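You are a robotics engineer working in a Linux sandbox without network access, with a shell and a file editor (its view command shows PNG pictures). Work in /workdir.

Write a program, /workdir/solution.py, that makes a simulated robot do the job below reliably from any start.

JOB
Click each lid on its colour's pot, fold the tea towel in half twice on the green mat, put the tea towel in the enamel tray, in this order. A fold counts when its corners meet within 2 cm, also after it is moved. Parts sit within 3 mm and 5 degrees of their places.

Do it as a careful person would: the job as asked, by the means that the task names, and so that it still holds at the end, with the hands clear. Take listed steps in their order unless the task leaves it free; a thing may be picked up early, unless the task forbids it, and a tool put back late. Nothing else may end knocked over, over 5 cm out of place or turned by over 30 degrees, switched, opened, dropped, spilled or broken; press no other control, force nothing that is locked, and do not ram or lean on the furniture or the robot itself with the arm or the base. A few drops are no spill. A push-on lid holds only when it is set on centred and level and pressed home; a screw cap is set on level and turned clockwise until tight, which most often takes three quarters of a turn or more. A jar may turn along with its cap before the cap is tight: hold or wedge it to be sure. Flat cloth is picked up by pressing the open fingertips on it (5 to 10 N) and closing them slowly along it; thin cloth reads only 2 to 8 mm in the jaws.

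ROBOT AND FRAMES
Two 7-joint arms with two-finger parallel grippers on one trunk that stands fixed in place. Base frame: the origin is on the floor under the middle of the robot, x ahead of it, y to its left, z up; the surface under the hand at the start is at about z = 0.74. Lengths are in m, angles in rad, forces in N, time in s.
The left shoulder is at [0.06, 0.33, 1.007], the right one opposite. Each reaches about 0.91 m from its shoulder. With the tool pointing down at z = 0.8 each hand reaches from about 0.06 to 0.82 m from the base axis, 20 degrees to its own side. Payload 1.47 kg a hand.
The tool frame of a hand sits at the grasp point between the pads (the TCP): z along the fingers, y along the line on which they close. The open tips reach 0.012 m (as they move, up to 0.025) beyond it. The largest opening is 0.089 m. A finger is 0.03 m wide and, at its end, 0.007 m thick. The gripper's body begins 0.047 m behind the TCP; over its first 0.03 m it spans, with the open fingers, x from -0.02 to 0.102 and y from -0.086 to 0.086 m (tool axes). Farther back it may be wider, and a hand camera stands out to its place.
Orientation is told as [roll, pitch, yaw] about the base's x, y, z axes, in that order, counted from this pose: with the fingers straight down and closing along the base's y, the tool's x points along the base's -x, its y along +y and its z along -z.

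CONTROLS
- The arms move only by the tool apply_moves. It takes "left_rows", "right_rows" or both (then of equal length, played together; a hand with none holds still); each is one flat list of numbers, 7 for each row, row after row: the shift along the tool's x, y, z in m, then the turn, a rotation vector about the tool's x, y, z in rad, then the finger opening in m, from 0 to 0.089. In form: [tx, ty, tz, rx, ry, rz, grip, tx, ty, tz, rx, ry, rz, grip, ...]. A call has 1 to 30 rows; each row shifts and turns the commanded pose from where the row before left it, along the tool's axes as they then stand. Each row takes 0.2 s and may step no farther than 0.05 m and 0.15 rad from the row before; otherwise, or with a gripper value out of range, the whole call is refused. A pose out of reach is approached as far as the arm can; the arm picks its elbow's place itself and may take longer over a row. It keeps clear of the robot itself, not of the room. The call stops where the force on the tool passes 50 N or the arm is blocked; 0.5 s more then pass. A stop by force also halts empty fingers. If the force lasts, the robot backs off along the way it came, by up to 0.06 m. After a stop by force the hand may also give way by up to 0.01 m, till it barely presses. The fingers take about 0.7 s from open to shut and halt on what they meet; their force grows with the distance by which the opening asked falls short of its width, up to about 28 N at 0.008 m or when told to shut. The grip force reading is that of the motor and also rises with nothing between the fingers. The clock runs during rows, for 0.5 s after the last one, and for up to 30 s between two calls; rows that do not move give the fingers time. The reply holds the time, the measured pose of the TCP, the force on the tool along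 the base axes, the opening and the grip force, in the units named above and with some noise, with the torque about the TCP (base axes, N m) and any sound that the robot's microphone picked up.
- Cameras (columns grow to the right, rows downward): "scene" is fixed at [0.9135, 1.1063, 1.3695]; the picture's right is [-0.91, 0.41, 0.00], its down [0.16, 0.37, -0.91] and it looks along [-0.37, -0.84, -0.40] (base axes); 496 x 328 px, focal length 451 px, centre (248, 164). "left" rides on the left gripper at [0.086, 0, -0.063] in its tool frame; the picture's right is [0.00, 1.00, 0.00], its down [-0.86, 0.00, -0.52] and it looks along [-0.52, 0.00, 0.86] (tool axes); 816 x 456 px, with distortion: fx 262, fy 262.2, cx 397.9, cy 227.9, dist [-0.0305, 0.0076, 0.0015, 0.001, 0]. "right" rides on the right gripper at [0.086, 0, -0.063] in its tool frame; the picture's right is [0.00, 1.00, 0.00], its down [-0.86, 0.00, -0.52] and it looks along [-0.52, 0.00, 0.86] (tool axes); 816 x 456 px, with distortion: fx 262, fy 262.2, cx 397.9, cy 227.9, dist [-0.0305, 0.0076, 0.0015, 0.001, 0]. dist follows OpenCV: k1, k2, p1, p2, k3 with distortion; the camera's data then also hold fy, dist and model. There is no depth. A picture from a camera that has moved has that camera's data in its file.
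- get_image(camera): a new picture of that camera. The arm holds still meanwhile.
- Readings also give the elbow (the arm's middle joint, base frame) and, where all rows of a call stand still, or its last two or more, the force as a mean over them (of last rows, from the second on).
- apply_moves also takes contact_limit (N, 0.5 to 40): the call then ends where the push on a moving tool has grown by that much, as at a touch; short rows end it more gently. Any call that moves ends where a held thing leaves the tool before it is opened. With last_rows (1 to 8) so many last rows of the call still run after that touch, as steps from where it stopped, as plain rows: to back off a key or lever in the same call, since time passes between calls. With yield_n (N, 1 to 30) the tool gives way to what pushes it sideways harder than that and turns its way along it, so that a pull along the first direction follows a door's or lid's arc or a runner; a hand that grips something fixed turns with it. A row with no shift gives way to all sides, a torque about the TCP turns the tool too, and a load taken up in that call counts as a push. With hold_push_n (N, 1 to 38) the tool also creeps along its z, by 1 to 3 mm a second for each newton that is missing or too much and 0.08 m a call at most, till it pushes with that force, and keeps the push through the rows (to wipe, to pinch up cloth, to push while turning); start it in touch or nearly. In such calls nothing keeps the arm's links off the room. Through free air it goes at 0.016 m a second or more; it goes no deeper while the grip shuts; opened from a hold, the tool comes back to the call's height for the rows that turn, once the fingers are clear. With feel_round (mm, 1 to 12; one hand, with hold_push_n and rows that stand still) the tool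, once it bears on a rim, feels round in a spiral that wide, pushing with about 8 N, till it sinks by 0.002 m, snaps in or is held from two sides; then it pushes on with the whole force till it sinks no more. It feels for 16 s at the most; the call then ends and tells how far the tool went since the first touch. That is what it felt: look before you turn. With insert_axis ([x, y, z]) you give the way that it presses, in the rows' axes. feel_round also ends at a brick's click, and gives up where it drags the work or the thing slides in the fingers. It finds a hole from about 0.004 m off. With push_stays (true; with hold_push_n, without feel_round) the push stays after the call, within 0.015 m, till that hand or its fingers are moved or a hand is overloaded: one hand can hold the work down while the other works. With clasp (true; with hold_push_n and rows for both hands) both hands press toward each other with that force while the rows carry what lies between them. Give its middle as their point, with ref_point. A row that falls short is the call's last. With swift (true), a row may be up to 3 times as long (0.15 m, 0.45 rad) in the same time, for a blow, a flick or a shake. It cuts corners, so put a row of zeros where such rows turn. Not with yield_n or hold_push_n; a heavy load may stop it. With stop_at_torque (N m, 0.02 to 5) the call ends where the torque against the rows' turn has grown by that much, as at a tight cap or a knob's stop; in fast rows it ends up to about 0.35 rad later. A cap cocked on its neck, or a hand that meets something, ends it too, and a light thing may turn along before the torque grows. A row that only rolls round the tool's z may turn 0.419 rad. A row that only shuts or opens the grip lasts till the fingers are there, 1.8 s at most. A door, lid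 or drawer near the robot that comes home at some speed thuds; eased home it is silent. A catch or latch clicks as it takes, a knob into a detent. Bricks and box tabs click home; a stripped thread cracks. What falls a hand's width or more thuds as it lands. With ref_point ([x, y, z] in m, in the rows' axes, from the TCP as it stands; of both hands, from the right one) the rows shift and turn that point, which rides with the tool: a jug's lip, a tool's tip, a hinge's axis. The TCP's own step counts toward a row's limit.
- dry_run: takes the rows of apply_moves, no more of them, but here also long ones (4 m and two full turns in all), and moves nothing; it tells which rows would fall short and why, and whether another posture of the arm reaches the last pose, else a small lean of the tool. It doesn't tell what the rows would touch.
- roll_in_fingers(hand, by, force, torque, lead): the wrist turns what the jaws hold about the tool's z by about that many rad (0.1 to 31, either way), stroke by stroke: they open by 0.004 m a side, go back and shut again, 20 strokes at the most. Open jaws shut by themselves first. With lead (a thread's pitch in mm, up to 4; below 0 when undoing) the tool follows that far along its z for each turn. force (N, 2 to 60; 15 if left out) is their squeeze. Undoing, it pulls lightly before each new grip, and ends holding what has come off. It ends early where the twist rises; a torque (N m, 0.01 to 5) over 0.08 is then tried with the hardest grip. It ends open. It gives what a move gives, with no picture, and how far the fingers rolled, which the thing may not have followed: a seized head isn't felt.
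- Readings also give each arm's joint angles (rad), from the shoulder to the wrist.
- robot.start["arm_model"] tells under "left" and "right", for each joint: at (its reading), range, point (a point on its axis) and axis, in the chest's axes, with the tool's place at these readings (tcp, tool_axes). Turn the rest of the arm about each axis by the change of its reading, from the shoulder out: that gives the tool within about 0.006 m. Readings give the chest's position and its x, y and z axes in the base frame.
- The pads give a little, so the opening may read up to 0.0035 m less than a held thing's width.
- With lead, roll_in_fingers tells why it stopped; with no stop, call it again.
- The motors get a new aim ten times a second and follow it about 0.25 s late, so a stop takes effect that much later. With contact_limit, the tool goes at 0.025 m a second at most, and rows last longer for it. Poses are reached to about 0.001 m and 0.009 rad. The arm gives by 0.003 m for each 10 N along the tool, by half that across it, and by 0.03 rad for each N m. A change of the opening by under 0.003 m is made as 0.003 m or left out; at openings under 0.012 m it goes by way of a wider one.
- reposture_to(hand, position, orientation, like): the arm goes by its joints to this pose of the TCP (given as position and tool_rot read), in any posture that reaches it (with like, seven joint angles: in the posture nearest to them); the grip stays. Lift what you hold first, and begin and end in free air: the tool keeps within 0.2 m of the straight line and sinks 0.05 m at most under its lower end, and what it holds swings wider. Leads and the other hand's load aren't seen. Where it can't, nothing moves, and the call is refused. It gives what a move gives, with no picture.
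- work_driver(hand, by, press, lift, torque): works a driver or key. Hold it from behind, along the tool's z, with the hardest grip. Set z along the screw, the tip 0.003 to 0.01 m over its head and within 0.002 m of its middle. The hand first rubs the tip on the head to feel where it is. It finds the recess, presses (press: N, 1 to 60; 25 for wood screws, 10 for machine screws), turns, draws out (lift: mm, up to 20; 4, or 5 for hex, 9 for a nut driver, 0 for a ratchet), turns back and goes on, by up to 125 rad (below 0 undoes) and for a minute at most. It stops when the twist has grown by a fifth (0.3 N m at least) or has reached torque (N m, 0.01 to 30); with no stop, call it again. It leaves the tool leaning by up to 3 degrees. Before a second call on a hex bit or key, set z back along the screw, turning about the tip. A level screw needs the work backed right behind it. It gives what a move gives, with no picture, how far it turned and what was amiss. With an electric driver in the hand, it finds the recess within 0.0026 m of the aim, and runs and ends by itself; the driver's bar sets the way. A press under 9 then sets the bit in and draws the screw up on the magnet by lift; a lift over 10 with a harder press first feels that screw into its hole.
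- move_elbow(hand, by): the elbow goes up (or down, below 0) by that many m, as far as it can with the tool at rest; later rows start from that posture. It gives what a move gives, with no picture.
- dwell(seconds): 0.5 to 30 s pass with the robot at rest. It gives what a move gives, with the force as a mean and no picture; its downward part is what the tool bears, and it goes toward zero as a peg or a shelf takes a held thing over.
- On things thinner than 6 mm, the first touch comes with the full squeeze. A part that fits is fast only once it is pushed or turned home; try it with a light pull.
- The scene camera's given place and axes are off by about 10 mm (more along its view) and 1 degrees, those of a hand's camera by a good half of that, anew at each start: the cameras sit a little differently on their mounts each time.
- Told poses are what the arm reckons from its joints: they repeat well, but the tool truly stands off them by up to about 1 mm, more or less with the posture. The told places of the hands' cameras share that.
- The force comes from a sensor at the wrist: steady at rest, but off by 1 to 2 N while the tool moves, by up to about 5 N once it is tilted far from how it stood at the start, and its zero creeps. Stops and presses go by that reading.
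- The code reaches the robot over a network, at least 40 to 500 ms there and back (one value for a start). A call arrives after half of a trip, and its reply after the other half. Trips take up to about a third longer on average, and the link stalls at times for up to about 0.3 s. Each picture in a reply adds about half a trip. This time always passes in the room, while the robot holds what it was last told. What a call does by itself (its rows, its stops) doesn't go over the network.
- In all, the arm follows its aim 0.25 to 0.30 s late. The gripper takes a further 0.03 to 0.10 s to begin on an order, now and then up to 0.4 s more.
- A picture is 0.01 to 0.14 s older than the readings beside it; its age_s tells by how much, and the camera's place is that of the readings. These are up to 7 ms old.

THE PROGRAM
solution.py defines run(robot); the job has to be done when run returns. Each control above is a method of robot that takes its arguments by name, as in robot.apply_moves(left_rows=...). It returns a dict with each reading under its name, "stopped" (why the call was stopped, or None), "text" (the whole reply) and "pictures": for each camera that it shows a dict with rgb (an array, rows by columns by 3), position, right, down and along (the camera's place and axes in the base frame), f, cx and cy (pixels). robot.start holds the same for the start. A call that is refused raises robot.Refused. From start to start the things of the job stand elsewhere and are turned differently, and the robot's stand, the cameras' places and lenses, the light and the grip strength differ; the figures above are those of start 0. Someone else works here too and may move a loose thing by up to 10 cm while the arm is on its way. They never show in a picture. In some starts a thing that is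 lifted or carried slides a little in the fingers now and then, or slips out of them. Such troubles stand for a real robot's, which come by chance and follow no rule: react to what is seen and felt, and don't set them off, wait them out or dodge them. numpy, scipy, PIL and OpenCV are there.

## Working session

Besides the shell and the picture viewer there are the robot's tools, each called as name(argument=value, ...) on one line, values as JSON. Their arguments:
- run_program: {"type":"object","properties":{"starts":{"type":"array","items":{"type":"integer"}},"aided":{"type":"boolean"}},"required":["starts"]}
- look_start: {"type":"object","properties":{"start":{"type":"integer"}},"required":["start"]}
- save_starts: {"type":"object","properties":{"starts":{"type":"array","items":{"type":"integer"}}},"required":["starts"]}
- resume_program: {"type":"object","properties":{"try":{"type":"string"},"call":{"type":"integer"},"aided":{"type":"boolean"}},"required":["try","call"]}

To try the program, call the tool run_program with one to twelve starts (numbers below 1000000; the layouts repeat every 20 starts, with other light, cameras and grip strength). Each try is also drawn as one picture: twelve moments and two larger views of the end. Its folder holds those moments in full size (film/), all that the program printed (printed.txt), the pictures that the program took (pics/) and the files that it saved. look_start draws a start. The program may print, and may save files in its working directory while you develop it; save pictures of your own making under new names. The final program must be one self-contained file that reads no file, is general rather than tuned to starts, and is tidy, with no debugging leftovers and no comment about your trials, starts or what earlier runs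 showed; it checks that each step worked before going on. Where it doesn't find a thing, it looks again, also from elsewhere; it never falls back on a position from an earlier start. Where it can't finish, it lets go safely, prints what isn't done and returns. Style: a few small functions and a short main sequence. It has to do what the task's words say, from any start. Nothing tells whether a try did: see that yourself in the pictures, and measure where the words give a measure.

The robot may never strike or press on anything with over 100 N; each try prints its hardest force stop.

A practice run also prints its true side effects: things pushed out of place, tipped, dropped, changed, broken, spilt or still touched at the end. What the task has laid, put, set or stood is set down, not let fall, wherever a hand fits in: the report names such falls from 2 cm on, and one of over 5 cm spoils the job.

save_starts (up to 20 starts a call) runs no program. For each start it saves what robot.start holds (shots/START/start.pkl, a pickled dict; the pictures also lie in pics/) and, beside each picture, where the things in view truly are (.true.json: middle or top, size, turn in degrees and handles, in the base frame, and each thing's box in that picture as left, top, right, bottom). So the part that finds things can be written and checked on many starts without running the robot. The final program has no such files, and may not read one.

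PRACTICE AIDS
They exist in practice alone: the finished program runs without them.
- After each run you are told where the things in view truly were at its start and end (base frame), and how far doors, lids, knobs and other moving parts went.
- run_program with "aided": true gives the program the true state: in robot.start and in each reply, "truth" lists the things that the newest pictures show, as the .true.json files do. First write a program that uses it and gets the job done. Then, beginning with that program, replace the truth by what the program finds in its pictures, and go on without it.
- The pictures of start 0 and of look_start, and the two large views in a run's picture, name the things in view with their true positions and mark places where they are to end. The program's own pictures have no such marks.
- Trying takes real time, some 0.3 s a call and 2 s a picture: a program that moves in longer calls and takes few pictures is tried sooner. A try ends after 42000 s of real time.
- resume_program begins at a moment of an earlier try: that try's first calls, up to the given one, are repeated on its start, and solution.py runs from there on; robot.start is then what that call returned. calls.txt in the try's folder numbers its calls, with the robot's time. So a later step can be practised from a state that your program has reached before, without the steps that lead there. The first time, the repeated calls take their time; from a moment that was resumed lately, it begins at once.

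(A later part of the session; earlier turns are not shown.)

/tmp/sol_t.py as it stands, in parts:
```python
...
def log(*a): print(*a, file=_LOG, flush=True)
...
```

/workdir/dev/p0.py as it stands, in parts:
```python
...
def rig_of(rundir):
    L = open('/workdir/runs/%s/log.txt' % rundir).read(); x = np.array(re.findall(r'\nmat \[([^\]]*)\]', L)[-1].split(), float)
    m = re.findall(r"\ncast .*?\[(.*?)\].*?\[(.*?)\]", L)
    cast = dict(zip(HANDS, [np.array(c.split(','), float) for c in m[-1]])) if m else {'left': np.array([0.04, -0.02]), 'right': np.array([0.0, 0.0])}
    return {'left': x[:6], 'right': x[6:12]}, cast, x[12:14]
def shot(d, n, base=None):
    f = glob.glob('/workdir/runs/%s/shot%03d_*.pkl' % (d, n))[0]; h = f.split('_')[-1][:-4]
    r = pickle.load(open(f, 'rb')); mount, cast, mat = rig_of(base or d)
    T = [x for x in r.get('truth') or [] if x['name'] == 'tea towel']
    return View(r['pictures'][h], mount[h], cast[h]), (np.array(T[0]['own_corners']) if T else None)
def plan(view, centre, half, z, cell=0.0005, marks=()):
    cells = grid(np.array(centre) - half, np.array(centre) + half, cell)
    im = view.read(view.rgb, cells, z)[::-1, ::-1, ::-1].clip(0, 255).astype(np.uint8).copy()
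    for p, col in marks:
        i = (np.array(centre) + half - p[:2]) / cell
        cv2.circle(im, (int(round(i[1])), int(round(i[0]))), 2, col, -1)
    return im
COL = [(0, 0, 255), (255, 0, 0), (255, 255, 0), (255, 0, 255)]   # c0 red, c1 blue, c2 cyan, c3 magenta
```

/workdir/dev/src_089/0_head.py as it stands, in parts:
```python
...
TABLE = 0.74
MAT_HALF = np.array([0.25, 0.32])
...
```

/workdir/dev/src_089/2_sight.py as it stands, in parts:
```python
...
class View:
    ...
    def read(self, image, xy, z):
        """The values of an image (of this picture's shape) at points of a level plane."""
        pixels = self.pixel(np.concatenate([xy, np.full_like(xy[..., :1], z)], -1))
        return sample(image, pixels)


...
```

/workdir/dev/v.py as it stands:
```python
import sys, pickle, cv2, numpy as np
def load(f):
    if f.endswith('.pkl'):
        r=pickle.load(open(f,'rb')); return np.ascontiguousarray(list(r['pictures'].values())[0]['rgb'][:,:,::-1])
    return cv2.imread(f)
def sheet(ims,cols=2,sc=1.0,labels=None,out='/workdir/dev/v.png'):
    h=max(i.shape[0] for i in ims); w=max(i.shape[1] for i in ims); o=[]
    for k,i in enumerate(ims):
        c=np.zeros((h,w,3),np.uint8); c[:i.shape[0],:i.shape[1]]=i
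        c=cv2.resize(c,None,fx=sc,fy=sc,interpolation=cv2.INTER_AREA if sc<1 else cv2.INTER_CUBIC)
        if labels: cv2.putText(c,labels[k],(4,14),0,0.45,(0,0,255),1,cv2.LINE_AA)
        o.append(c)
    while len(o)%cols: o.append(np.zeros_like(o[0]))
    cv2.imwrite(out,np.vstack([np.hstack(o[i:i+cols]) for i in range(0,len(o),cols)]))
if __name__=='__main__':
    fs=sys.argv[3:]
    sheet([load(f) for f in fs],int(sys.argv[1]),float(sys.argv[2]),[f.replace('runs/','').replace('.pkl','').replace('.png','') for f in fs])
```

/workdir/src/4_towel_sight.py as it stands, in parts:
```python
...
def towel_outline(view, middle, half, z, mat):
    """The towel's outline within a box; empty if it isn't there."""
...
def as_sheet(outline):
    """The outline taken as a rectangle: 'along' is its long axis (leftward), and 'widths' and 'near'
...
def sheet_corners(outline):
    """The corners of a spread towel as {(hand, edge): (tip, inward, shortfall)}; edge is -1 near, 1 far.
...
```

View /workdir/dev/v.png

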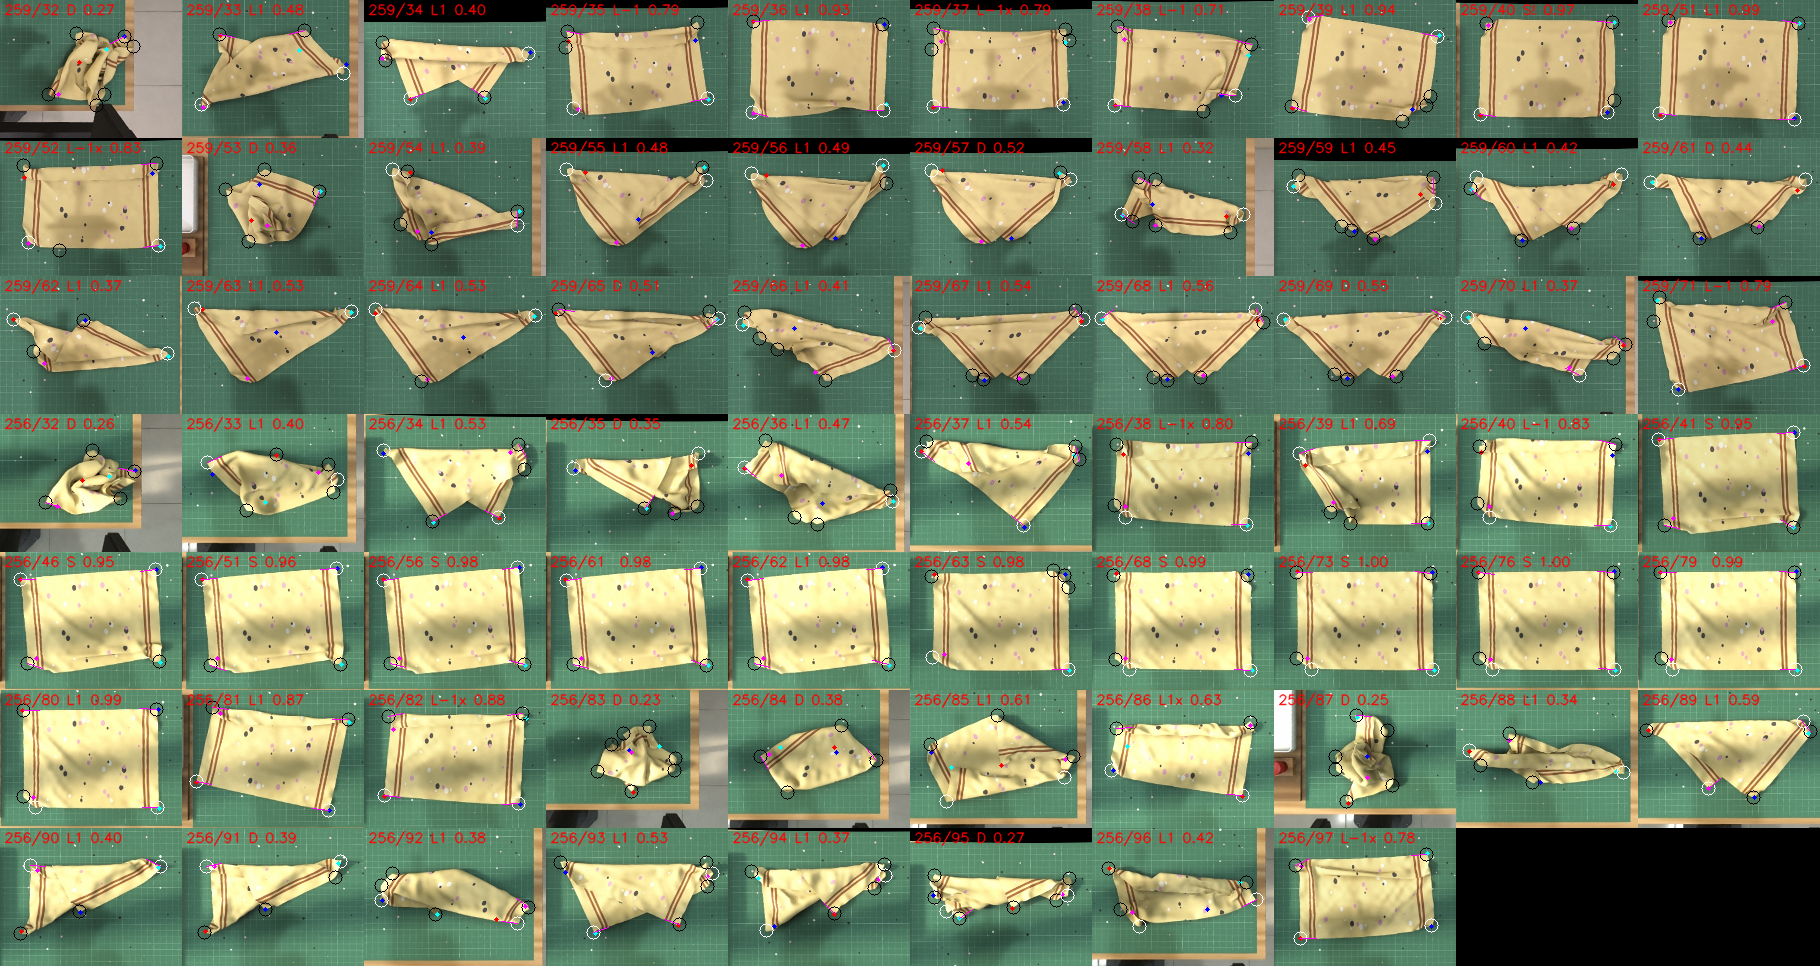

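```bash
cd /workdir; cat > /tmp/a.py <<'E'
import glob,re,numpy as np
ok=[]
for dd in sorted(glob.glob('/workdir/runs/08[789]_*')):
    L=open(dd+'/log.txt').read().split('\n')
    for i,l in enumerate(L):
        if l.startswith('> lay_out'):
            j=i+1
            while not L[j].startswith('< lay_out'): j+=1
            pin=[x for x in L[i-6:i] if 'hold_push' in x]
            g=re.findall(r'gap (\S+) (\S+)',pin[-1]) if pin else []
            if L[j].endswith('False'):
                last=L[j-1]; why=re.search(r'gap \S+ \S+ (?:\{.*?\} )?\s*([a-z].*?) D\[',last[last.rfind('gap'):])
                print(dd[-12:],l[10:],'calls',j-i-1,'pinch',[x[0] for x in g],'now',[[y for y in re.findall(r'gap (\S+)',x)] for x in L[i+1:j]],(why.group(1)[:110] if why else ''))
            else: ok.append([float(x[0]) for x in g])
print(np.percentile([min(x) for x in ok if x],[2,10,25,50,75,90]))
E
python3 /tmp/a.py
```

```text
087_start203 0.2830, 0.0100, -1 calls 1 pinch ['0.0065', '0.0059'] now [['0.0000', '0.0028']] stopped in row 4 (left hand): the held thing left the tool; the commanded pose is now the measured one
087_start207 0.2830, 0.0100, -1 calls 1 pinch ['0.0084', '0.0064'] now [['0.0024', '0.0000']] stopped in row 4 (right hand): the held thing left the tool; the commanded pose is now the measured one
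087_start209 0.2830, 0.0100, -1 calls 3 pinch ['0.0016', '0.0024'] now [['0.0012', '0.0024'], ['0.0024'], ['0.0000', '0.0024']] stopped in row 8 (left hand): the held thing left the tool; the commanded pose is now the measured one
087_start211 0.2830, 0.0100, -1 calls 3 pinch ['0.0016', '0.0029'] now [['0.0016', '0.0023'], ['0.0029'], ['0.0004', '0.0023']] 
087_start217 0.2830, 0.0100, 1 calls 3 pinch ['0.0022', '0.0011'] now [['0.0022', '0.0011'], ['0.0011'], ['0.0022', '0.0000']] stopped in row 16 (right hand): the held thing left the tool; the commanded pose is now the measured one
087_start218 0.2830, 0.0100, 1 calls 2 pinch ['0.0012', '0.0025'] now [['0.0009', '0.0025'], ['0.0025']] stopped in row 8 (right hand): the force on the tool changed by as much as was asked; the commanded pose now l
088_start228 0.2830, 0.0100, 1 calls 1 pinch ['0.0019', '0.0043'] now [['0.0000', '0.0040']] stopped in row 7 (left hand): the held thing left the tool; the commanded pose is now the measured one
088_start232 0.2830, 0.0100, 1 calls 1 pinch ['0.0025', '0.0076'] now [['0.0025', '0.0000']] stopped in row 4 (right hand): the held thing left the tool; the commanded pose is now the measured one
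088_start234 0.2830, 0.0100, -1 calls 1 pinch ['0.0048'] now [['0.0024', '0.0000']] stopped in row 5 (right hand): the held thing left the tool; the commanded pose is now the measured one
088_start236 0.2830, 0.0100, 1 calls 1 pinch ['0.0019', '0.0053'] now [['0.0012', '0.0000']] stopped in row 4 (right hand): the held thing left the tool; the commanded pose is now the measured one
088_start236 0.2830, 0.0100, -1 calls 1 pinch ['0.0056'] now [['0.0000', '0.0031']] stopped in row 4 (left hand): the held thing left the tool; the commanded pose is now the measured one
088_start236 0.2830, 0.0100, -1 calls 3 pinch ['0.0012', '0.0031'] now [['0.0012', '0.0031'], ['0.0031'], ['0.0000', '0.0031']] stopped in row 19 (left hand): the held thing left the tool; the commanded pose is now the measured one
088_start236 0.2830, 0.0100, 1 calls 1 pinch ['0.0065', '0.0056'] now [['0.0000', '0.0028']] stopped in row 4 (left hand): the held thing left the tool; the commanded pose is now the measured one
088_start238 0.2830, 0.0100, 1 calls 1 pinch ['0.0060', '0.0073'] now [['0.0000', '0.0023']] stopped in row 3 (left hand): the held thing left the tool; the commanded pose is now the measured one
089_start244 0.2830, 0.0100, 1 calls 3 pinch ['0.0023', '0.0020'] now [['0.0023', '0.0020'], ['0.0020'], ['0.0023', '0.0020']] left hand out of reach, approached as far as the arm can: row 16 (row 16: joint 1 at its end (1 is at the shou
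089_start244 0.1465, 0.0050, -1 calls 3 pinch ['0.0036', '0.0040'] now [['0.0023', '0.0023'], ['0.0023'], ['0.0023', '0.0023']] left hand out of reach, approached as far as the arm can: row 5 (row 5: joint 1 at its end (1 is at the should
089_start244 0.2830, 0.0100, -1 calls 1 pinch ['0.0040', '0.0048'] now [['0.0000', '0.0023']] stopped in row 3 (left hand): the held thing left the tool; the commanded pose is now the measured one
089_start244 0.2830, 0.0100, -1 calls 1 pinch ['0.0036', '0.0023'] now [['0.0000', '0.0023']] stopped in row 3 (left hand): the held thing left the tool; the commanded pose is now the measured one
089_start244 0.2830, 0.0100, -1 calls 1 pinch ['0.0020', '0.0023'] now [['0.0000', '0.0023']] stopped in row 9 (left hand): the held thing left the tool; the commanded pose is now the measured one
089_start245 0.2830, 0.0100, -1 calls 1 pinch ['0.0065'] now [['0.0029', '0.0000']] stopped in row 4 (right hand): the held thing left the tool; the commanded pose is now the measured one
089_start245 0.2830, 0.0100, -1 calls 1 pinch ['0.0023', '0.0068'] now [['0.0023', '0.0000']] stopped in row 3 (right hand): the held thing left the tool; the commanded pose is now the measured one
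089_start245 0.2830, 0.0100, 1 calls 1 pinch ['0.0065'] now [['0.0000', '0.0029']] stopped in row 4 (left hand): the held thing left the tool; the commanded pose is now the measured one
089_start245 0.2830, 0.0100, 1 calls 1 pinch ['0.0059', '0.0029'] now [['0.0000', '0.0029']] stopped in row 3 (left hand): the held thing left the tool; the commanded pose is now the measured one
089_start245 0.2830, 0.0100, 1 calls 1 pinch ['0.0029', '0.0068'] now [['0.0029', '0.0000']] stopped in row 4 (right hand): the held thing left the tool; the commanded pose is now the measured one
089_start247 0.2830, 0.0100, 1 calls 1 pinch ['0.0064', '0.0024'] now [['0.0000', '0.0024']] stopped in row 4 (left hand): the held thing left the tool; the commanded pose is now the measured one
089_start249 0.2830, 0.0100, 1 calls 2 pinch ['0.0015'] now [['0.0024', '0.0011'], ['0.0000']] stopped in row 9 (right hand): the force on the tool changed by as much as was asked; the commanded pose now l
089_start249 0.2830, 0.0100, -1 calls 2 pinch ['0.0011', '0.0059'] now [['0.0009', '0.0029'], ['0.0029']] stopped in row 5 (right hand): the force on the tool changed by as much as was asked; the commanded pose now l
089_start253 0.2830, 0.0100, -1 calls 1 pinch ['0.0069', '0.0053'] now [['0.0000', '0.0023']] stopped in row 4 (left hand): the held thing left the tool; the commanded pose is now the measured one
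089_start253 0.2830, 0.0100, 1 calls 1 pinch ['0.0028', '0.0021'] now [['0.0028', '0.0000']] stopped in row 3 (right hand): the held thing left the tool; the commanded pose is now the measured one
089_start254 0.2830, 0.0100, 1 calls 1 pinch ['0.0058', '0.0061'] now [['0.0025', '0.0000']] stopped in row 4 (right hand): the held thing left the tool; the commanded pose is now the measured one
089_start254 0.2830, 0.0100, 1 calls 1 pinch ['0.0076', '0.0029'] now [['0.0000', '0.0029']] stopped in row 4 (left hand): the held thing left the tool; the commanded pose is now the measured one
089_start254 0.2830, 0.0100, -1 calls 3 pinch ['0.0014', '0.0025'] now [['0.0011', '0.0025'], ['0.0025'], ['0.0000', '0.0025']] stopped in row 9 (left hand): the held thing left the tool; the commanded pose is now the measured one
089_start254 0.2830, 0.0100, -1 calls 2 pinch ['0.0025', '0.0011'] now [['0.0025', '0.0011'], ['0.0000']] stopped in row 6 (right hand): the force on the tool changed by as much as was asked; the commanded pose now l
089_start256 0.2830, 0.0100, -1 calls 1 pinch ['0.0024', '0.0043'] now [['0.0024', '0.0000']] stopped in row 4 (right hand): the held thing left the tool; the commanded pose is now the measured one
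089_start256 0.2830, 0.0100, -1 calls 2 pinch ['0.0012', '0.0024'] now [['0.0012', '0.0024'], ['0.0024']] stopped in row 6 (right hand): the force on the tool changed by as much as was asked; the commanded pose now l
089_start256 0.2830, 0.0100, 1 calls 2 pinch ['0.0029', '0.0012'] now [['0.0029', '0.0012'], ['0.0000']] stopped in row 5 (right hand): the force on the tool changed by as much as was asked; the commanded pose now l
089_start256 0.2830, 0.0100, -1 calls 1 pinch ['0.0043', '0.0019'] now [['0.0000', '0.0019']] stopped in row 4 (left hand): the held thing left the tool; the commanded pose is now the measured one
089_start259 0.2830, 0.0100, -1 calls 1 pinch ['0.0060', '0.0060'] now [['0.0000', '0.0029']] stopped in row 4 (left hand): the held thing left the tool; the commanded pose is now the measured one
089_start259 0.2830, 0.0100, -1 calls 3 pinch ['0.0029', '0.0013'] now [['0.0029', '0.0013'], ['0.0013'], ['0.0029', '0.0000']] stopped in row 9 (right hand): the held thing left the tool; the commanded pose is now the measured one
[0.0015 0.0019 0.0021 0.0025 0.004  0.0057]
```

```bash
cd /workdir; cat > /tmp/s.py <<'E'
exec(open('/workdir/dev/p0.py').read())
ims=[];labs=[]
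for dd in sorted(glob.glob('/workdir/runs/089_*')):
    d=dd.split('/')[-1]; L=open(dd+'/log.txt').read().split('\n'); mat=rig_of(d)[2]
    for i,l in enumerate(L):
        if l.startswith('< smoothed None'):
            nxt=[x for x in L[i:] if 'shot' in x]
            if not nxt: continue
            n=int(re.search(r'shot(\d+)',nxt[0]).group(1)); v,C=shot(d,n); o=towel_outline(v,mat,MAT_HALF+0.1,TABLE+0.003,mat)
            why='!' if L[i-1].startswith('< smooth False') else 'a'
            r=C-C.mean(0); k=[int(np.argmax(r[:,:2]@w)) for w in((-1,1),(1,1),(1,-1),(-1,-1))]
            sc=sheet_corners(o); w=as_sheet(o).widths
            print(d[-3:],n,why,'z',((C[k,2]-TABLE)*1e3).round().astype(int),'short',[int(1e3*sc[q][2]) for q in (('left',-1),('left',1),('right',1),('right',-1))],'w',int(1e3*w[-3:].min()),int(1e3*w[:3].min()),'true edges',[int(1e3*norm(C[k[a]]-C[k[(a+1)%4]])) for a in range(4)], 'last', [x[14:] for x in L[i-8:i] if x.startswith('< corner_lift')][-2:] if why=='!' else '')
            if why=='a':
                ims.append(plan(v,(o.max(0)+o.min(0))/2,np.array([0.185,0.245]),TABLE+0.003,0.0013,[(p,c) for p,c in zip(C,COL)])); labs.append('%s/%d'%(d[-3:],n))
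sheet(ims,5,1.0,labs)
E
python3 /tmp/s.py
```

```text
244 88 a z [  3  10   1   1] short [7, 3, 21, 2] w 306 301 true edges [306, 413, 299, 434] last 
244 106 ! z [ 1  5  9  6] short [1, 5, 0, 6] w 310 309 true edges [311, 433, 305, 429] last ['([0.6773, -0.4416], 0.0071)']
244 127 a z [  3  10   5   1] short [4, 1, 6, 8] w 310 297 true edges [309, 431, 281, 432] last 
244 148 ! z [ 1  2  3  7] short [11, 5, 1, 3] w 298 314 true edges [285, 435, 312, 425] last ['([0.6343, -0.3791], 0.0020)']
244 206 a z [  4  11   1   1] short [1, 2, 9, 3] w 312 309 true edges [313, 424, 310, 433] last 
244 219 ! z [  1  11  12  14] short [7, 2, 6, -3] w 311 310 true edges [309, 423, 308, 426] last ['([0.3174, -0.4603], 0.0114)']
245 57 ! z [  4   1   1  15] short [-2, 18, 3, 1] w 306 313 true edges [303, 421, 305, 429] last ['([0.3393, -0.3973], 0.0137)']
245 81 a z [ 6  4  1  1] short [4, 1, 13, 1] w 309 312 true edges [311, 413, 297, 434] last 
245 94 ! z [  1   1   6  14] short [0, 12, 0, 1] w 312 317 true edges [306, 426, 309, 429] last ['([0.3251, -0.3955], 0.0114)']
247 56 a z [ 1  7  3  1] short [0, 0, 5, 17] w 309 287 true edges [313, 430, 253, 425] last 
253 41 ! z [  1   1   8  12] short [3, 5, 5, 0] w 313 311 true edges [310, 423, 310, 430] last ['([0.338, -0.4224], 0.0098)']
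253 58 ! z [ 11   1  16   1] short [3, 4, -4, 0] w 314 312 true edges [308, 425, 305, 432] last ['([0.3485, 0.0283], 0.0085)']
253 73 ! z [  1   2   1  11] short [-1, 3, 0, -1] w 315 316 true edges [311, 432, 307, 433] last ['([0.3422, -0.4283], 0.0091)']
253 86 ! z [ 11   8  16   5] short [0, 0, 9, -3] w 316 310 true edges [308, 425, 302, 431] last ['([0.3431, 0.0412], 0.0099)']
253 99 ! z [  1   7   1  11] short [0, 15, 7, 3] w 308 312 true edges [299, 420, 304, 431] last ['([0.348, -0.4259], 0.0097)']
253 112 ! z [ 12   1  18   1] short [3, 5, 7, 0] w 311 308 true edges [306, 422, 303, 430] last ['([0.3457, 0.0292], 0.0101)']
253 125 ! z [ 14   1  19   1] short [2, 4, 6, 0] w 316 312 true edges [302, 418, 303, 430] last ['([0.3597, 0.0148], 0.0126)']
253 138 ! z [  1   1   2  11] short [0, 18, 1, 3] w 308 312 true edges [301, 419, 309, 431] last ['([0.3475, -0.43], 0.0091)']
254 50 a z [ 1  2  1  1] short [28, 0, 0, -3] w 288 318 true edges [276, 433, 315, 377] last 
254 59 ! z [ 1  1  1  1] short [37, 3, 14, 0] w 283 310 true edges [257, 428, 305, 391] last ['([0.5282, -0.343], 0.0008)']
254 81 ! z [  2   6  10   2] short [11, 5, 0, 18] w 288 303 true edges [281, 425, 299, 420] last ['([0.833, -0.3724], 0.0076)']
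254 131 ! z [  1  17   6   1] short [0, 5, 0, 5] w 308 314 true edges [306, 428, 312, 432] last ['([0.818, 0.1074], 0.0156)']
254 149 ! z [ 1  8  9  1] short [4, -2, 5, -1] w 316 308 true edges [315, 427, 308, 435] last ['([0.8554, -0.4045], 0.0071)']
254 172 a z [  1  10   4   1] short [2, 2, -1, 16] w 310 310 true edges [312, 430, 295, 415] last 
254 194 ! z [  5   1   4  11] short [0, 110, 5, 2] w 138 308 true edges [246, 345, 312, 433] last ['None', '([0.8304, -0.3657], 0.0026)']
256 62 a z [ 1  2  2  1] short [25, 3, 5, 5] w 284 305 true edges [256, 434, 313, 404] last 
256 80 a z [ 1  1  2  1] short [25, 2, 2, 0] w 305 314 true edges [282, 433, 316, 403] last 
258 64 a z [ 3  4  7  1] short [5, 1, 6, 18] w 311 280 true edges [317, 432, 251, 433] last 
259 51 ! z [  1  17   6  14] short [0, 19, 4, 1] w 303 314 true edges [298, 412, 307, 429] last ['([0.3332, -0.44], 0.0121)']
```

View /workdir/dev/v.png

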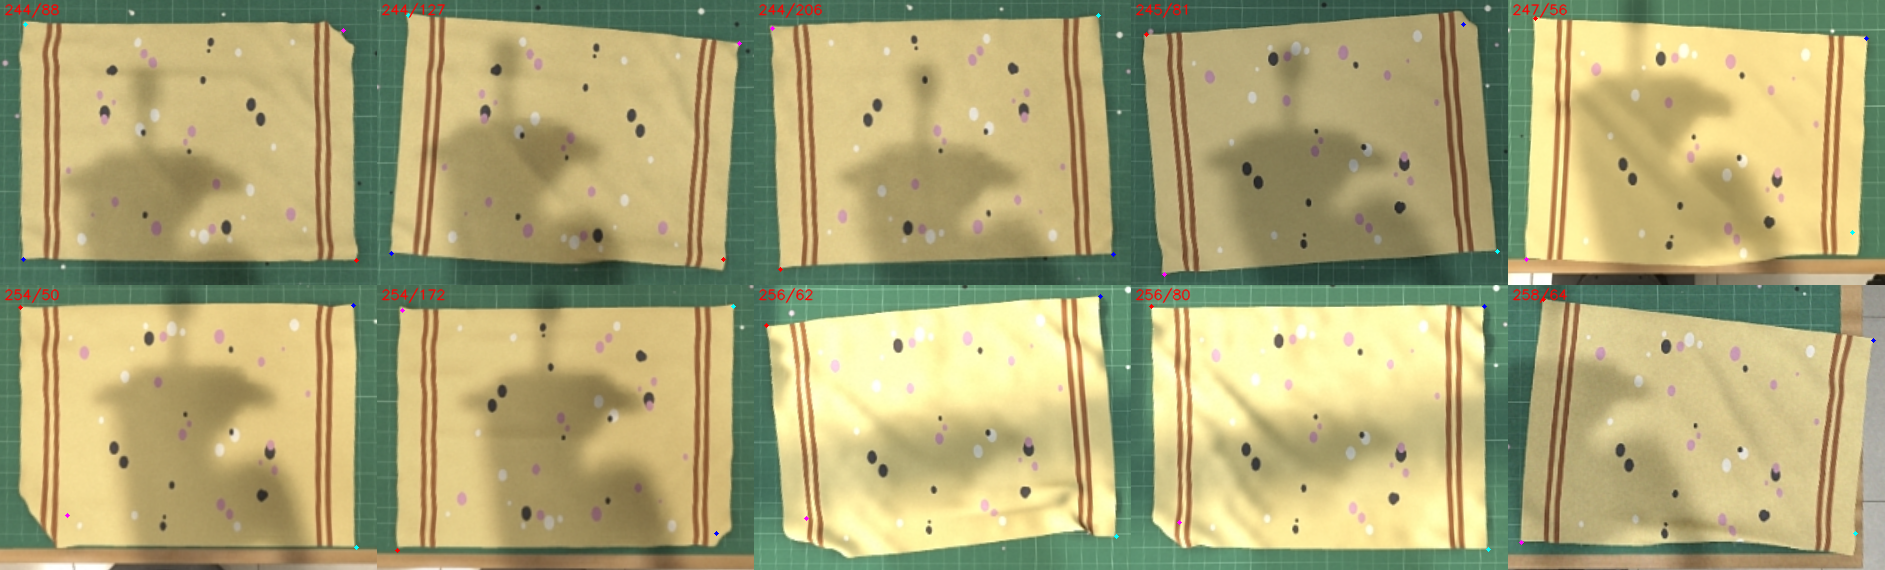

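```bash
cd /workdir; wc -l src/*; ls runs | tail -5; cat src/0_*.py src/1_*.py src/2_*.py
```

```text
   47 src/0_head.py
  132 src/1_arms.py
  166 src/2_sight.py
  115 src/3_round_sight.py
  199 src/4_towel_sight.py
  171 src/5_lids.py
  237 src/6_towel.py
  206 src/7_folding.py
   14 src/8_main.py
 1287 total
089_start254
089_start255
089_start256
089_start258
089_start259
"""Clicks the lids on their pots, folds the tea towel twice on the mat and lays it in the tray."""
from collections import namedtuple

import cv2
import numpy as np
from numpy.linalg import norm
from scipy.optimize import least_squares, linear_sum_assignment
from scipy.spatial.transform import Rotation as Rot

PI = np.pi
TABLE = 0.74
MAT_HALF = np.array([0.25, 0.32])
SIDE = {'left': 1, 'right': -1}
HANDS = tuple(SIDE)
OPEN = 0.089
LEFTWARD = np.array([0.0, 1.0])


class Unfinished(Exception):
    """A step that could not be done."""


def unit(v):
    v = np.asarray(v, float)
    return v / np.maximum(norm(v, axis=-1, keepdims=True), 1e-9)


def heading(v):
    return np.arctan2(v[1], v[0])


def towards(angle):
    return np.array([np.cos(angle), np.sin(angle)])


def across(v):
    return np.array([-v[1], v[0]])


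def frame(along):
    return np.c_[along, across(along)]


def bell(error, width):
    return np.exp(-(error / width) ** 2)


# ---------------------------------------------------------------- arms
# A pose is [x, y, z, yaw, lean x, lean y]; the lean swings the fingertips out from straight down.

def tool_axes(yaw, lean):
    turn = Rot.from_rotvec([lean[1], -lean[0], 0]) * Rot.from_rotvec([0, 0, yaw])
    return turn.as_matrix() @ np.diag([-1.0, 1.0, -1.0])


def from_shoulder(hand, xy):
    return np.asarray(xy[:2]) - [0.06, 0.33 * SIDE[hand]]


def needed_lean(hand, xy, z, way=None):
    """The least lean, outward or else along the line 'way', with which the hand reaches this point."""
    out = from_shoulder(hand, xy)
    way = unit(out) if way is None or abs(way @ unit(out)) < 0.4 else way * np.sign(way @ out)
    for lean in np.arange(0, 1.5, 0.02):
        axis = np.r_[way * np.sin(lean), -np.cos(lean)]
        wrist = np.r_[out, z - 1.007] - 0.247 * axis
        if np.hypot(norm(np.cross(wrist, axis)) - 0.076, wrist @ axis) < 0.635:
            break
    return way * lean


def at(hand, xy, z, yaw, lean=None):
    """The pose whose fingertips stand where those of an upright tool at (xy, z) would."""
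    lean = needed_lean(hand, xy, z) if lean is None else lean
    return np.r_[np.r_[xy[:2], z] - 0.024 * (tool_axes(yaw, lean)[:, 2] + [0, 0, 1]), yaw, lean]


def touching(hand, xy, z, yaw, onward=(0, 0)):
    """Like 'at', but with both fingertips level and their lowest edges on the spot, even farther onward."""
    lean = needed_lean(hand, xy + onward, z, towards(yaw))
    edge = 0.015 * lean / max(norm(lean), 0.1)
    return at(hand, xy + edge, z + 0.015 * np.sin(norm(lean)), yaw, lean)


def fingertips(point, yaw, lean, gap=0.005):
    """The pose that has the middle between the fingertips at this point."""
    return np.r_[point - (0.024 - 0.0115 * (gap / 0.085) ** 3) * tool_axes(yaw, lean)[:, 2], yaw, lean]


def camera_over(xy, height, yaw, tip=0.35):
    """The pose that puts the hand's camera that high above a point of the table."""
    lean = -towards(yaw) * tip
    return np.r_[np.r_[xy, TABLE + height] - tool_axes(yaw, lean) @ [0.086, 0, -0.063], yaw, lean]


def parked(hand):
    return at(hand, (0.35, 0.47 * SIDE[hand]), 1.05, SIDE[hand] * PI)


def yaw_closing_along(hand, angle, xy, later_turn=0.0):
    """The yaw that closes the jaws along this angle and leaves the wrist most room."""
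    easiest = heading(from_shoulder(hand, xy)) / 2 + SIDE[hand] * PI - later_turn / 2
    return easiest + (angle - easiest) % PI - PI / 2


def row(a, b, grip):
    first, second = tool_axes(a[3], a[4:]), tool_axes(b[3], b[4:])
    return [*(first.T @ (b[:3] - a[:3])), *Rot.from_matrix(first.T @ second).as_rotvec(), grip]


class Rig:
    """The robot, its latest readings and what is known of the cameras and the table."""

    def __init__(self, robot):
        self.robot, self.last = robot, robot.start
        self.grip = {hand: OPEN for hand in HANDS}
        self.mount = {hand: np.zeros(6) for hand in HANDS}
        self.cast = {hand: np.zeros(2) for hand in HANDS}
        self.mat = None         # its middle
        self.edge = None        # the y of the table's right edge
        self.snaps = 0          # how many the microphone has picked up
        self.free_edge = -1     # the towel's edge that was laid down first: -1 near, 1 far

    def pose(self, hand):
        turn = Rot.from_euler('xyz', self.last[hand + '_tool_rot'])
        place, along = self.last[hand + '_position'], turn.apply([0, 0, -1])
        lean = unit(along[:2]) * np.arctan2(norm(along[:2]), -along[2])
        yaw = heading((Rot.from_rotvec([-lean[1], lean[0], 0]) * turn).apply([1, 0, 0]))
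        wrist = heading(from_shoulder(hand, place)) + SIDE[hand] * (PI + self.last[hand + '_joint angles'][6])
        return np.r_[place, yaw + 2 * PI * np.round((wrist - yaw) / (2 * PI)), lean]

    def nudged(self, hand, x=0.0, y=0.0, z=0.0):
        """The pose that has the fingertips so far from where they are."""
        pose = self.pose(hand)
        place = pose[:3] + 0.024 * (tool_axes(pose[3], pose[4:])[:, 2] + [0, 0, 1]) + [x, y, z]
        return at(hand, place, place[2], pose[3])

    def gap(self, hand):
        return self.last[hand + '_finger_gap']

    def holds(self, *hands):
        return all(self.grip[hand] < 0.01 and 0.0004 < self.gap(hand) < 0.018 for hand in hands)

    def play(self, rows, **options):
        """Plays rows for one or both hands; tells whether all of them ran."""
        for k in range(0, max(map(len, rows.values())), 30):
            flat = {hand + '_rows': np.ravel(rows[hand][k:k + 30]).tolist() for hand in rows}
            self.last = self.robot.apply_moves(**flat, **options)
            self.snaps += 'snap' in self.last['text'].partition('heard:')[2]
            if self.last['stopped'] or 'out of reach' in self.last['text']:
                return False
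        return True

    def go(self, ways, grip=None, step=0.048, swift=False, **options):
        """Moves hands through poses ({hand: [pose, ...]}), in step with each other."""
        stride, turn = (0.12, 0.38) if swift else (step, 0.138)
        if grip is not None:
            self.grip.update(dict.fromkeys(ways, grip))
        paths = {hand: [self.pose(hand)] for hand in ways}
        for aims in zip(*ways.values()):
            legs = [aim - paths[hand][-1] for hand, aim in zip(ways, aims)]
            count = int(max(max(norm(leg[:3]) / stride, norm(leg[3:]) / turn) for leg in legs)) + 1
            for hand, aim in zip(ways, aims):
                paths[hand] += list(np.linspace(paths[hand][-1], aim, count + 1)[1:])
        rows = {hand: [row(a, b, self.grip[hand]) for a, b in zip(path, path[1:])] for hand, path in paths.items()}
        done = self.play(rows, **options, **({'swift': True} if swift else {}))
        if 'left the tool' in (self.last['stopped'] or '') and swift:     # open fingers came off what they pressed
            passed = np.argmin(sum(norm(np.array(paths[hand]) - self.pose(hand), axis=1) for hand in ways))
            return self.go({hand: path[passed + 1:] or path[-1:] for hand, path in paths.items()}, swift=True)
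        return done

    def fingers(self, hands, gaps):
        self.grip.update(dict.fromkeys(hands, gaps[-1]))
        return self.play({hand: [[0] * 6 + [gap] for gap in gaps] for hand in hands})

    def view(self, hand):
        return View(self.robot.get_image(camera=hand)['pictures'][hand], self.mount[hand], self.cast[hand])


# ---------------------------------------------------------------- cameras

MAT_TINT = np.array([-0.44, -0.17])     # log(red / green), log(blue / green) under white light
CELL = 0.002                            # the grain of plans drawn from pictures
Box = namedtuple('Box', 'middle along length width')


class View:
    """A hand camera's picture and geometry; mount (shift, turn) and cast are the camera's errors."""

    def __init__(self, picture, mount, cast):
        self.rgb = picture['rgb']
        self.lens = np.array([[picture['f'], 0, picture['cx']], [0, picture['fy'], picture['cy']], [0, 0, 1.0]])
        self.dist = np.array(picture['dist'], float)
        self.told_axes = Rot.from_matrix(np.array([picture[k] for k in ('right', 'down', 'along')]).T).as_matrix()
        self.told_place = np.array(picture['position'], float)
        self.correct(mount)
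        smooth = cv2.GaussianBlur(self.rgb.astype(np.float32), (0, 0), 0.8)
        self.light = smooth[..., 1]
        self.tint = np.log((smooth[..., ::2] + 4) / (smooth[..., 1:2] + 4)) - cast
        red, blue = np.moveaxis(self.tint + cast, -1, 0)
        self.overlit_yellow = (self.light > 248) & (red < 0.04) & (np.maximum(blue, self.tint[..., 1] + 0.02) < -0.09)
        self.mat = biggest(closed((red < -0.2) & (blue < 0.15) & (blue - red > 0.12) & (self.light > 25), 1))
        self.mat_tints = (self.tint + cast)[self.mat]

    def correct(self, mount):
        self.place = self.told_place + self.told_axes @ mount[:3]
        self.axes = self.told_axes @ Rot.from_rotvec(mount[3:]).as_matrix()

    def pixel(self, points):
        local = (np.asarray(points, float) - self.place) @ self.axes
        x, y = np.moveaxis(np.clip(local[..., :2] / np.maximum(local[..., 2:], 1e-6), -2.2, 2.2), -1, 0)
        k1, k2, p1, p2, k3 = self.dist
        r2 = x * x + y * y
        radial = 1 + r2 * (k1 + r2 * (k2 + r2 * k3))
        u = x * radial + 2 * p1 * x * y + p2 * (r2 + 2 * x * x)
        v = y * radial + p1 * (r2 + 2 * y * y) + 2 * p2 * x * y
        return np.stack([u, v], -1) * np.diag(self.lens)[:2] + self.lens[:2, 2]

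    def rays(self, pixels):
        flat = cv2.undistortPoints(np.asarray(pixels, float).reshape(-1, 1, 2), self.lens, self.dist)[:, 0]
        return np.c_[flat, np.ones(len(flat))]

    def ground(self, rays, z):
        way = rays @ self.axes.T
        return self.place[:2] + way[:, :2] * (z - self.place[2]) / np.minimum(way[:, 2:], -1e-3)

    def read(self, image, xy, z):
        """The values of an image (of this picture's shape) at points of a level plane."""
        pixels = self.pixel(np.concatenate([xy, np.full_like(xy[..., :1], z)], -1))
        return sample(image, pixels)


def sample(image, pixels):
    spots = np.asarray(pixels, np.float32).reshape(len(pixels), -1, 2)
    values = cv2.remap(image.astype(np.float32), spots, None, cv2.INTER_LINEAR)
    return values.reshape(pixels.shape[:-1] + image.shape[2:])


def grid(low, high, cell):
    return np.stack(np.meshgrid(*[np.arange(a, b, cell) for a, b in zip(low, high)], indexing='ij'), -1)


def morphed(mask, how, radius):
    ball = cv2.getStructuringElement(cv2.MORPH_ELLIPSE, (2 * radius + 1,) * 2)
    return cv2.morphologyEx(mask.astype(np.uint8), how, ball) > 0


def closed(mask, radius):
    return morphed(mask, cv2.MORPH_CLOSE, radius)


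def opened(mask, radius):
    return morphed(mask, cv2.MORPH_OPEN, radius)


def biggest(mask):
    count, labels, stats, _ = cv2.connectedComponentsWithStats(mask.astype(np.uint8), connectivity=4)
    return labels == 1 + np.argmax(stats[1:, 4]) if count > 1 else mask


def filled(mask):
    patches = cv2.findContours(mask.astype(np.uint8), cv2.RETR_EXTERNAL, cv2.CHAIN_APPROX_NONE)[0]
    return cv2.drawContours(mask.astype(np.uint8), patches, -1, 1, cv2.FILLED) > 0


def border(mask):
    """The (column, row) points round a mask's one patch."""
    found = cv2.findContours(mask.astype(np.uint8), cv2.RETR_EXTERNAL, cv2.CHAIN_APPROX_NONE)[0]
    return max(found, key=len)[:, 0].astype(float) if found else np.zeros((0, 2))


def area(outline):
    return cv2.contourArea(outline.astype(np.float32))


def long_axis(outline):
    """The direction (leftward) of the longer side of the least rectangle round an outline."""
    _, (a, b), turn = cv2.minAreaRect(outline.astype(np.float32))
    along = towards(np.radians(turn) + (PI / 2 if b > a else 0))
    return along * np.sign(along[1] or 1)


def softened(misfit):
    """Residuals for a least-squares fit that outliers hardly pull."""
    return np.sign(misfit) * np.sqrt(np.log1p(misfit ** 2))


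def fit_box(outline, size=None):
    """The rectangle, of this size or of any, that an outline follows best; 'along' is its long axis, leftward."""
    def misfit(x):
        local = (outline - x[:2]) @ frame(towards(x[2]))
        return softened((abs(local) - np.divide(size or x[3:], 2)).max(1) / 0.002)

    middle, sides, _ = cv2.minAreaRect(outline.astype(np.float32))
    x = least_squares(misfit, np.r_[middle, heading(long_axis(outline)), max(sides), min(sides)], x_scale=0.003).x
    return Box(x[:2], towards(x[2]), *(size or x[3:]))


def mat_edge(view):
    """Rays to the points where the mat meets wood."""
    points = border(view.mat)
    if len(points) < 50:
        return np.zeros((0, 3))
    normal = unit(np.roll(points, -4, 0) - np.roll(points, 4, 0))[:, ::-1] * [-1, 1]
    steps = np.arange(-4, 5.01, 0.5)
    colours = sample(view.rgb, points[:, None] + steps[:, None] * normal[:, None])
    redness = colours[..., 0] - colours[..., 1]
    inner, outer = redness[:, :3].mean(1), redness[:, -3:].mean(1)
    share = np.clip((redness - inner[:, None]) / np.maximum(outer - inner, 1)[:, None], 0, 1)
    edge = points + (steps[-1] + 0.25 - 0.5 * share.sum(1))[:, None] * normal
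    red, green, blue = (colours[:, -3:].mean(1) + 4).T
    half = np.array(view.mat.shape[::-1]) / 2
    good = (red > 1.12 * green) & (green > 1.15 * blue) & (outer - inner > 25) & (abs(points - half) < half - 7).all(1)
    return view.rays(edge[good][::2]) if good.any() else np.zeros((0, 3))


def calibrate(rig, views):
    """Fits the mat's place and the cameras' errors to the mat as seen in [(hand, view), ...]."""
    edges = [mat_edge(view) for _, view in views]
    cells = grid((0, -1), (1.3, 0.7), 0.004)
    green = biggest(opened(np.max([view.read(view.mat, cells, TABLE) > 0.5 for _, view in views], 0), 3))
    if green.sum() < 5000:
        raise Unfinished('the green mat is not in sight')
    middle, _, turn = cv2.minAreaRect(cells[green].astype(np.float32))
    x = np.r_[np.zeros(12), middle, (np.radians(turn) + PI / 4) % (PI / 2) - PI / 4, 0, 0]
    spread = np.tile([0.005] * 3 + [0.01] * 3, 2)

    def cost(x, scale):
        misfit = []
        for (hand, view), rays in zip(views, edges):
            k = HANDS.index(hand)
            view.correct(x[6 * k:6 * k + 6])
            points = view.ground(rays, TABLE)
            off = (abs((points - x[12:14]) @ frame(towards(x[14]))) - MAT_HALF).max(1)
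            distance = np.hypot(norm(points - view.place[:2], axis=1), view.place[2] - TABLE)
            misfit.append(off * 0.4 / distance - x[15 + k])
        return np.r_[0.5 * softened(np.concatenate(misfit) / scale), x[:12] / spread, x[15:] / 0.0003]

    for scale in (0.01, 0.003, 0.001, 0.0005):
        x = least_squares(cost, x, x_scale=0.003, max_nfev=15, args=(scale,)).x
    rig.mount, rig.mat = {'left': x[:6], 'right': x[6:12]}, x[12:14]
    for hand in HANDS:
        rig.cast[hand] = np.median(np.concatenate([view.mat_tints for own, view in views if own == hand]), 0) - MAT_TINT
```

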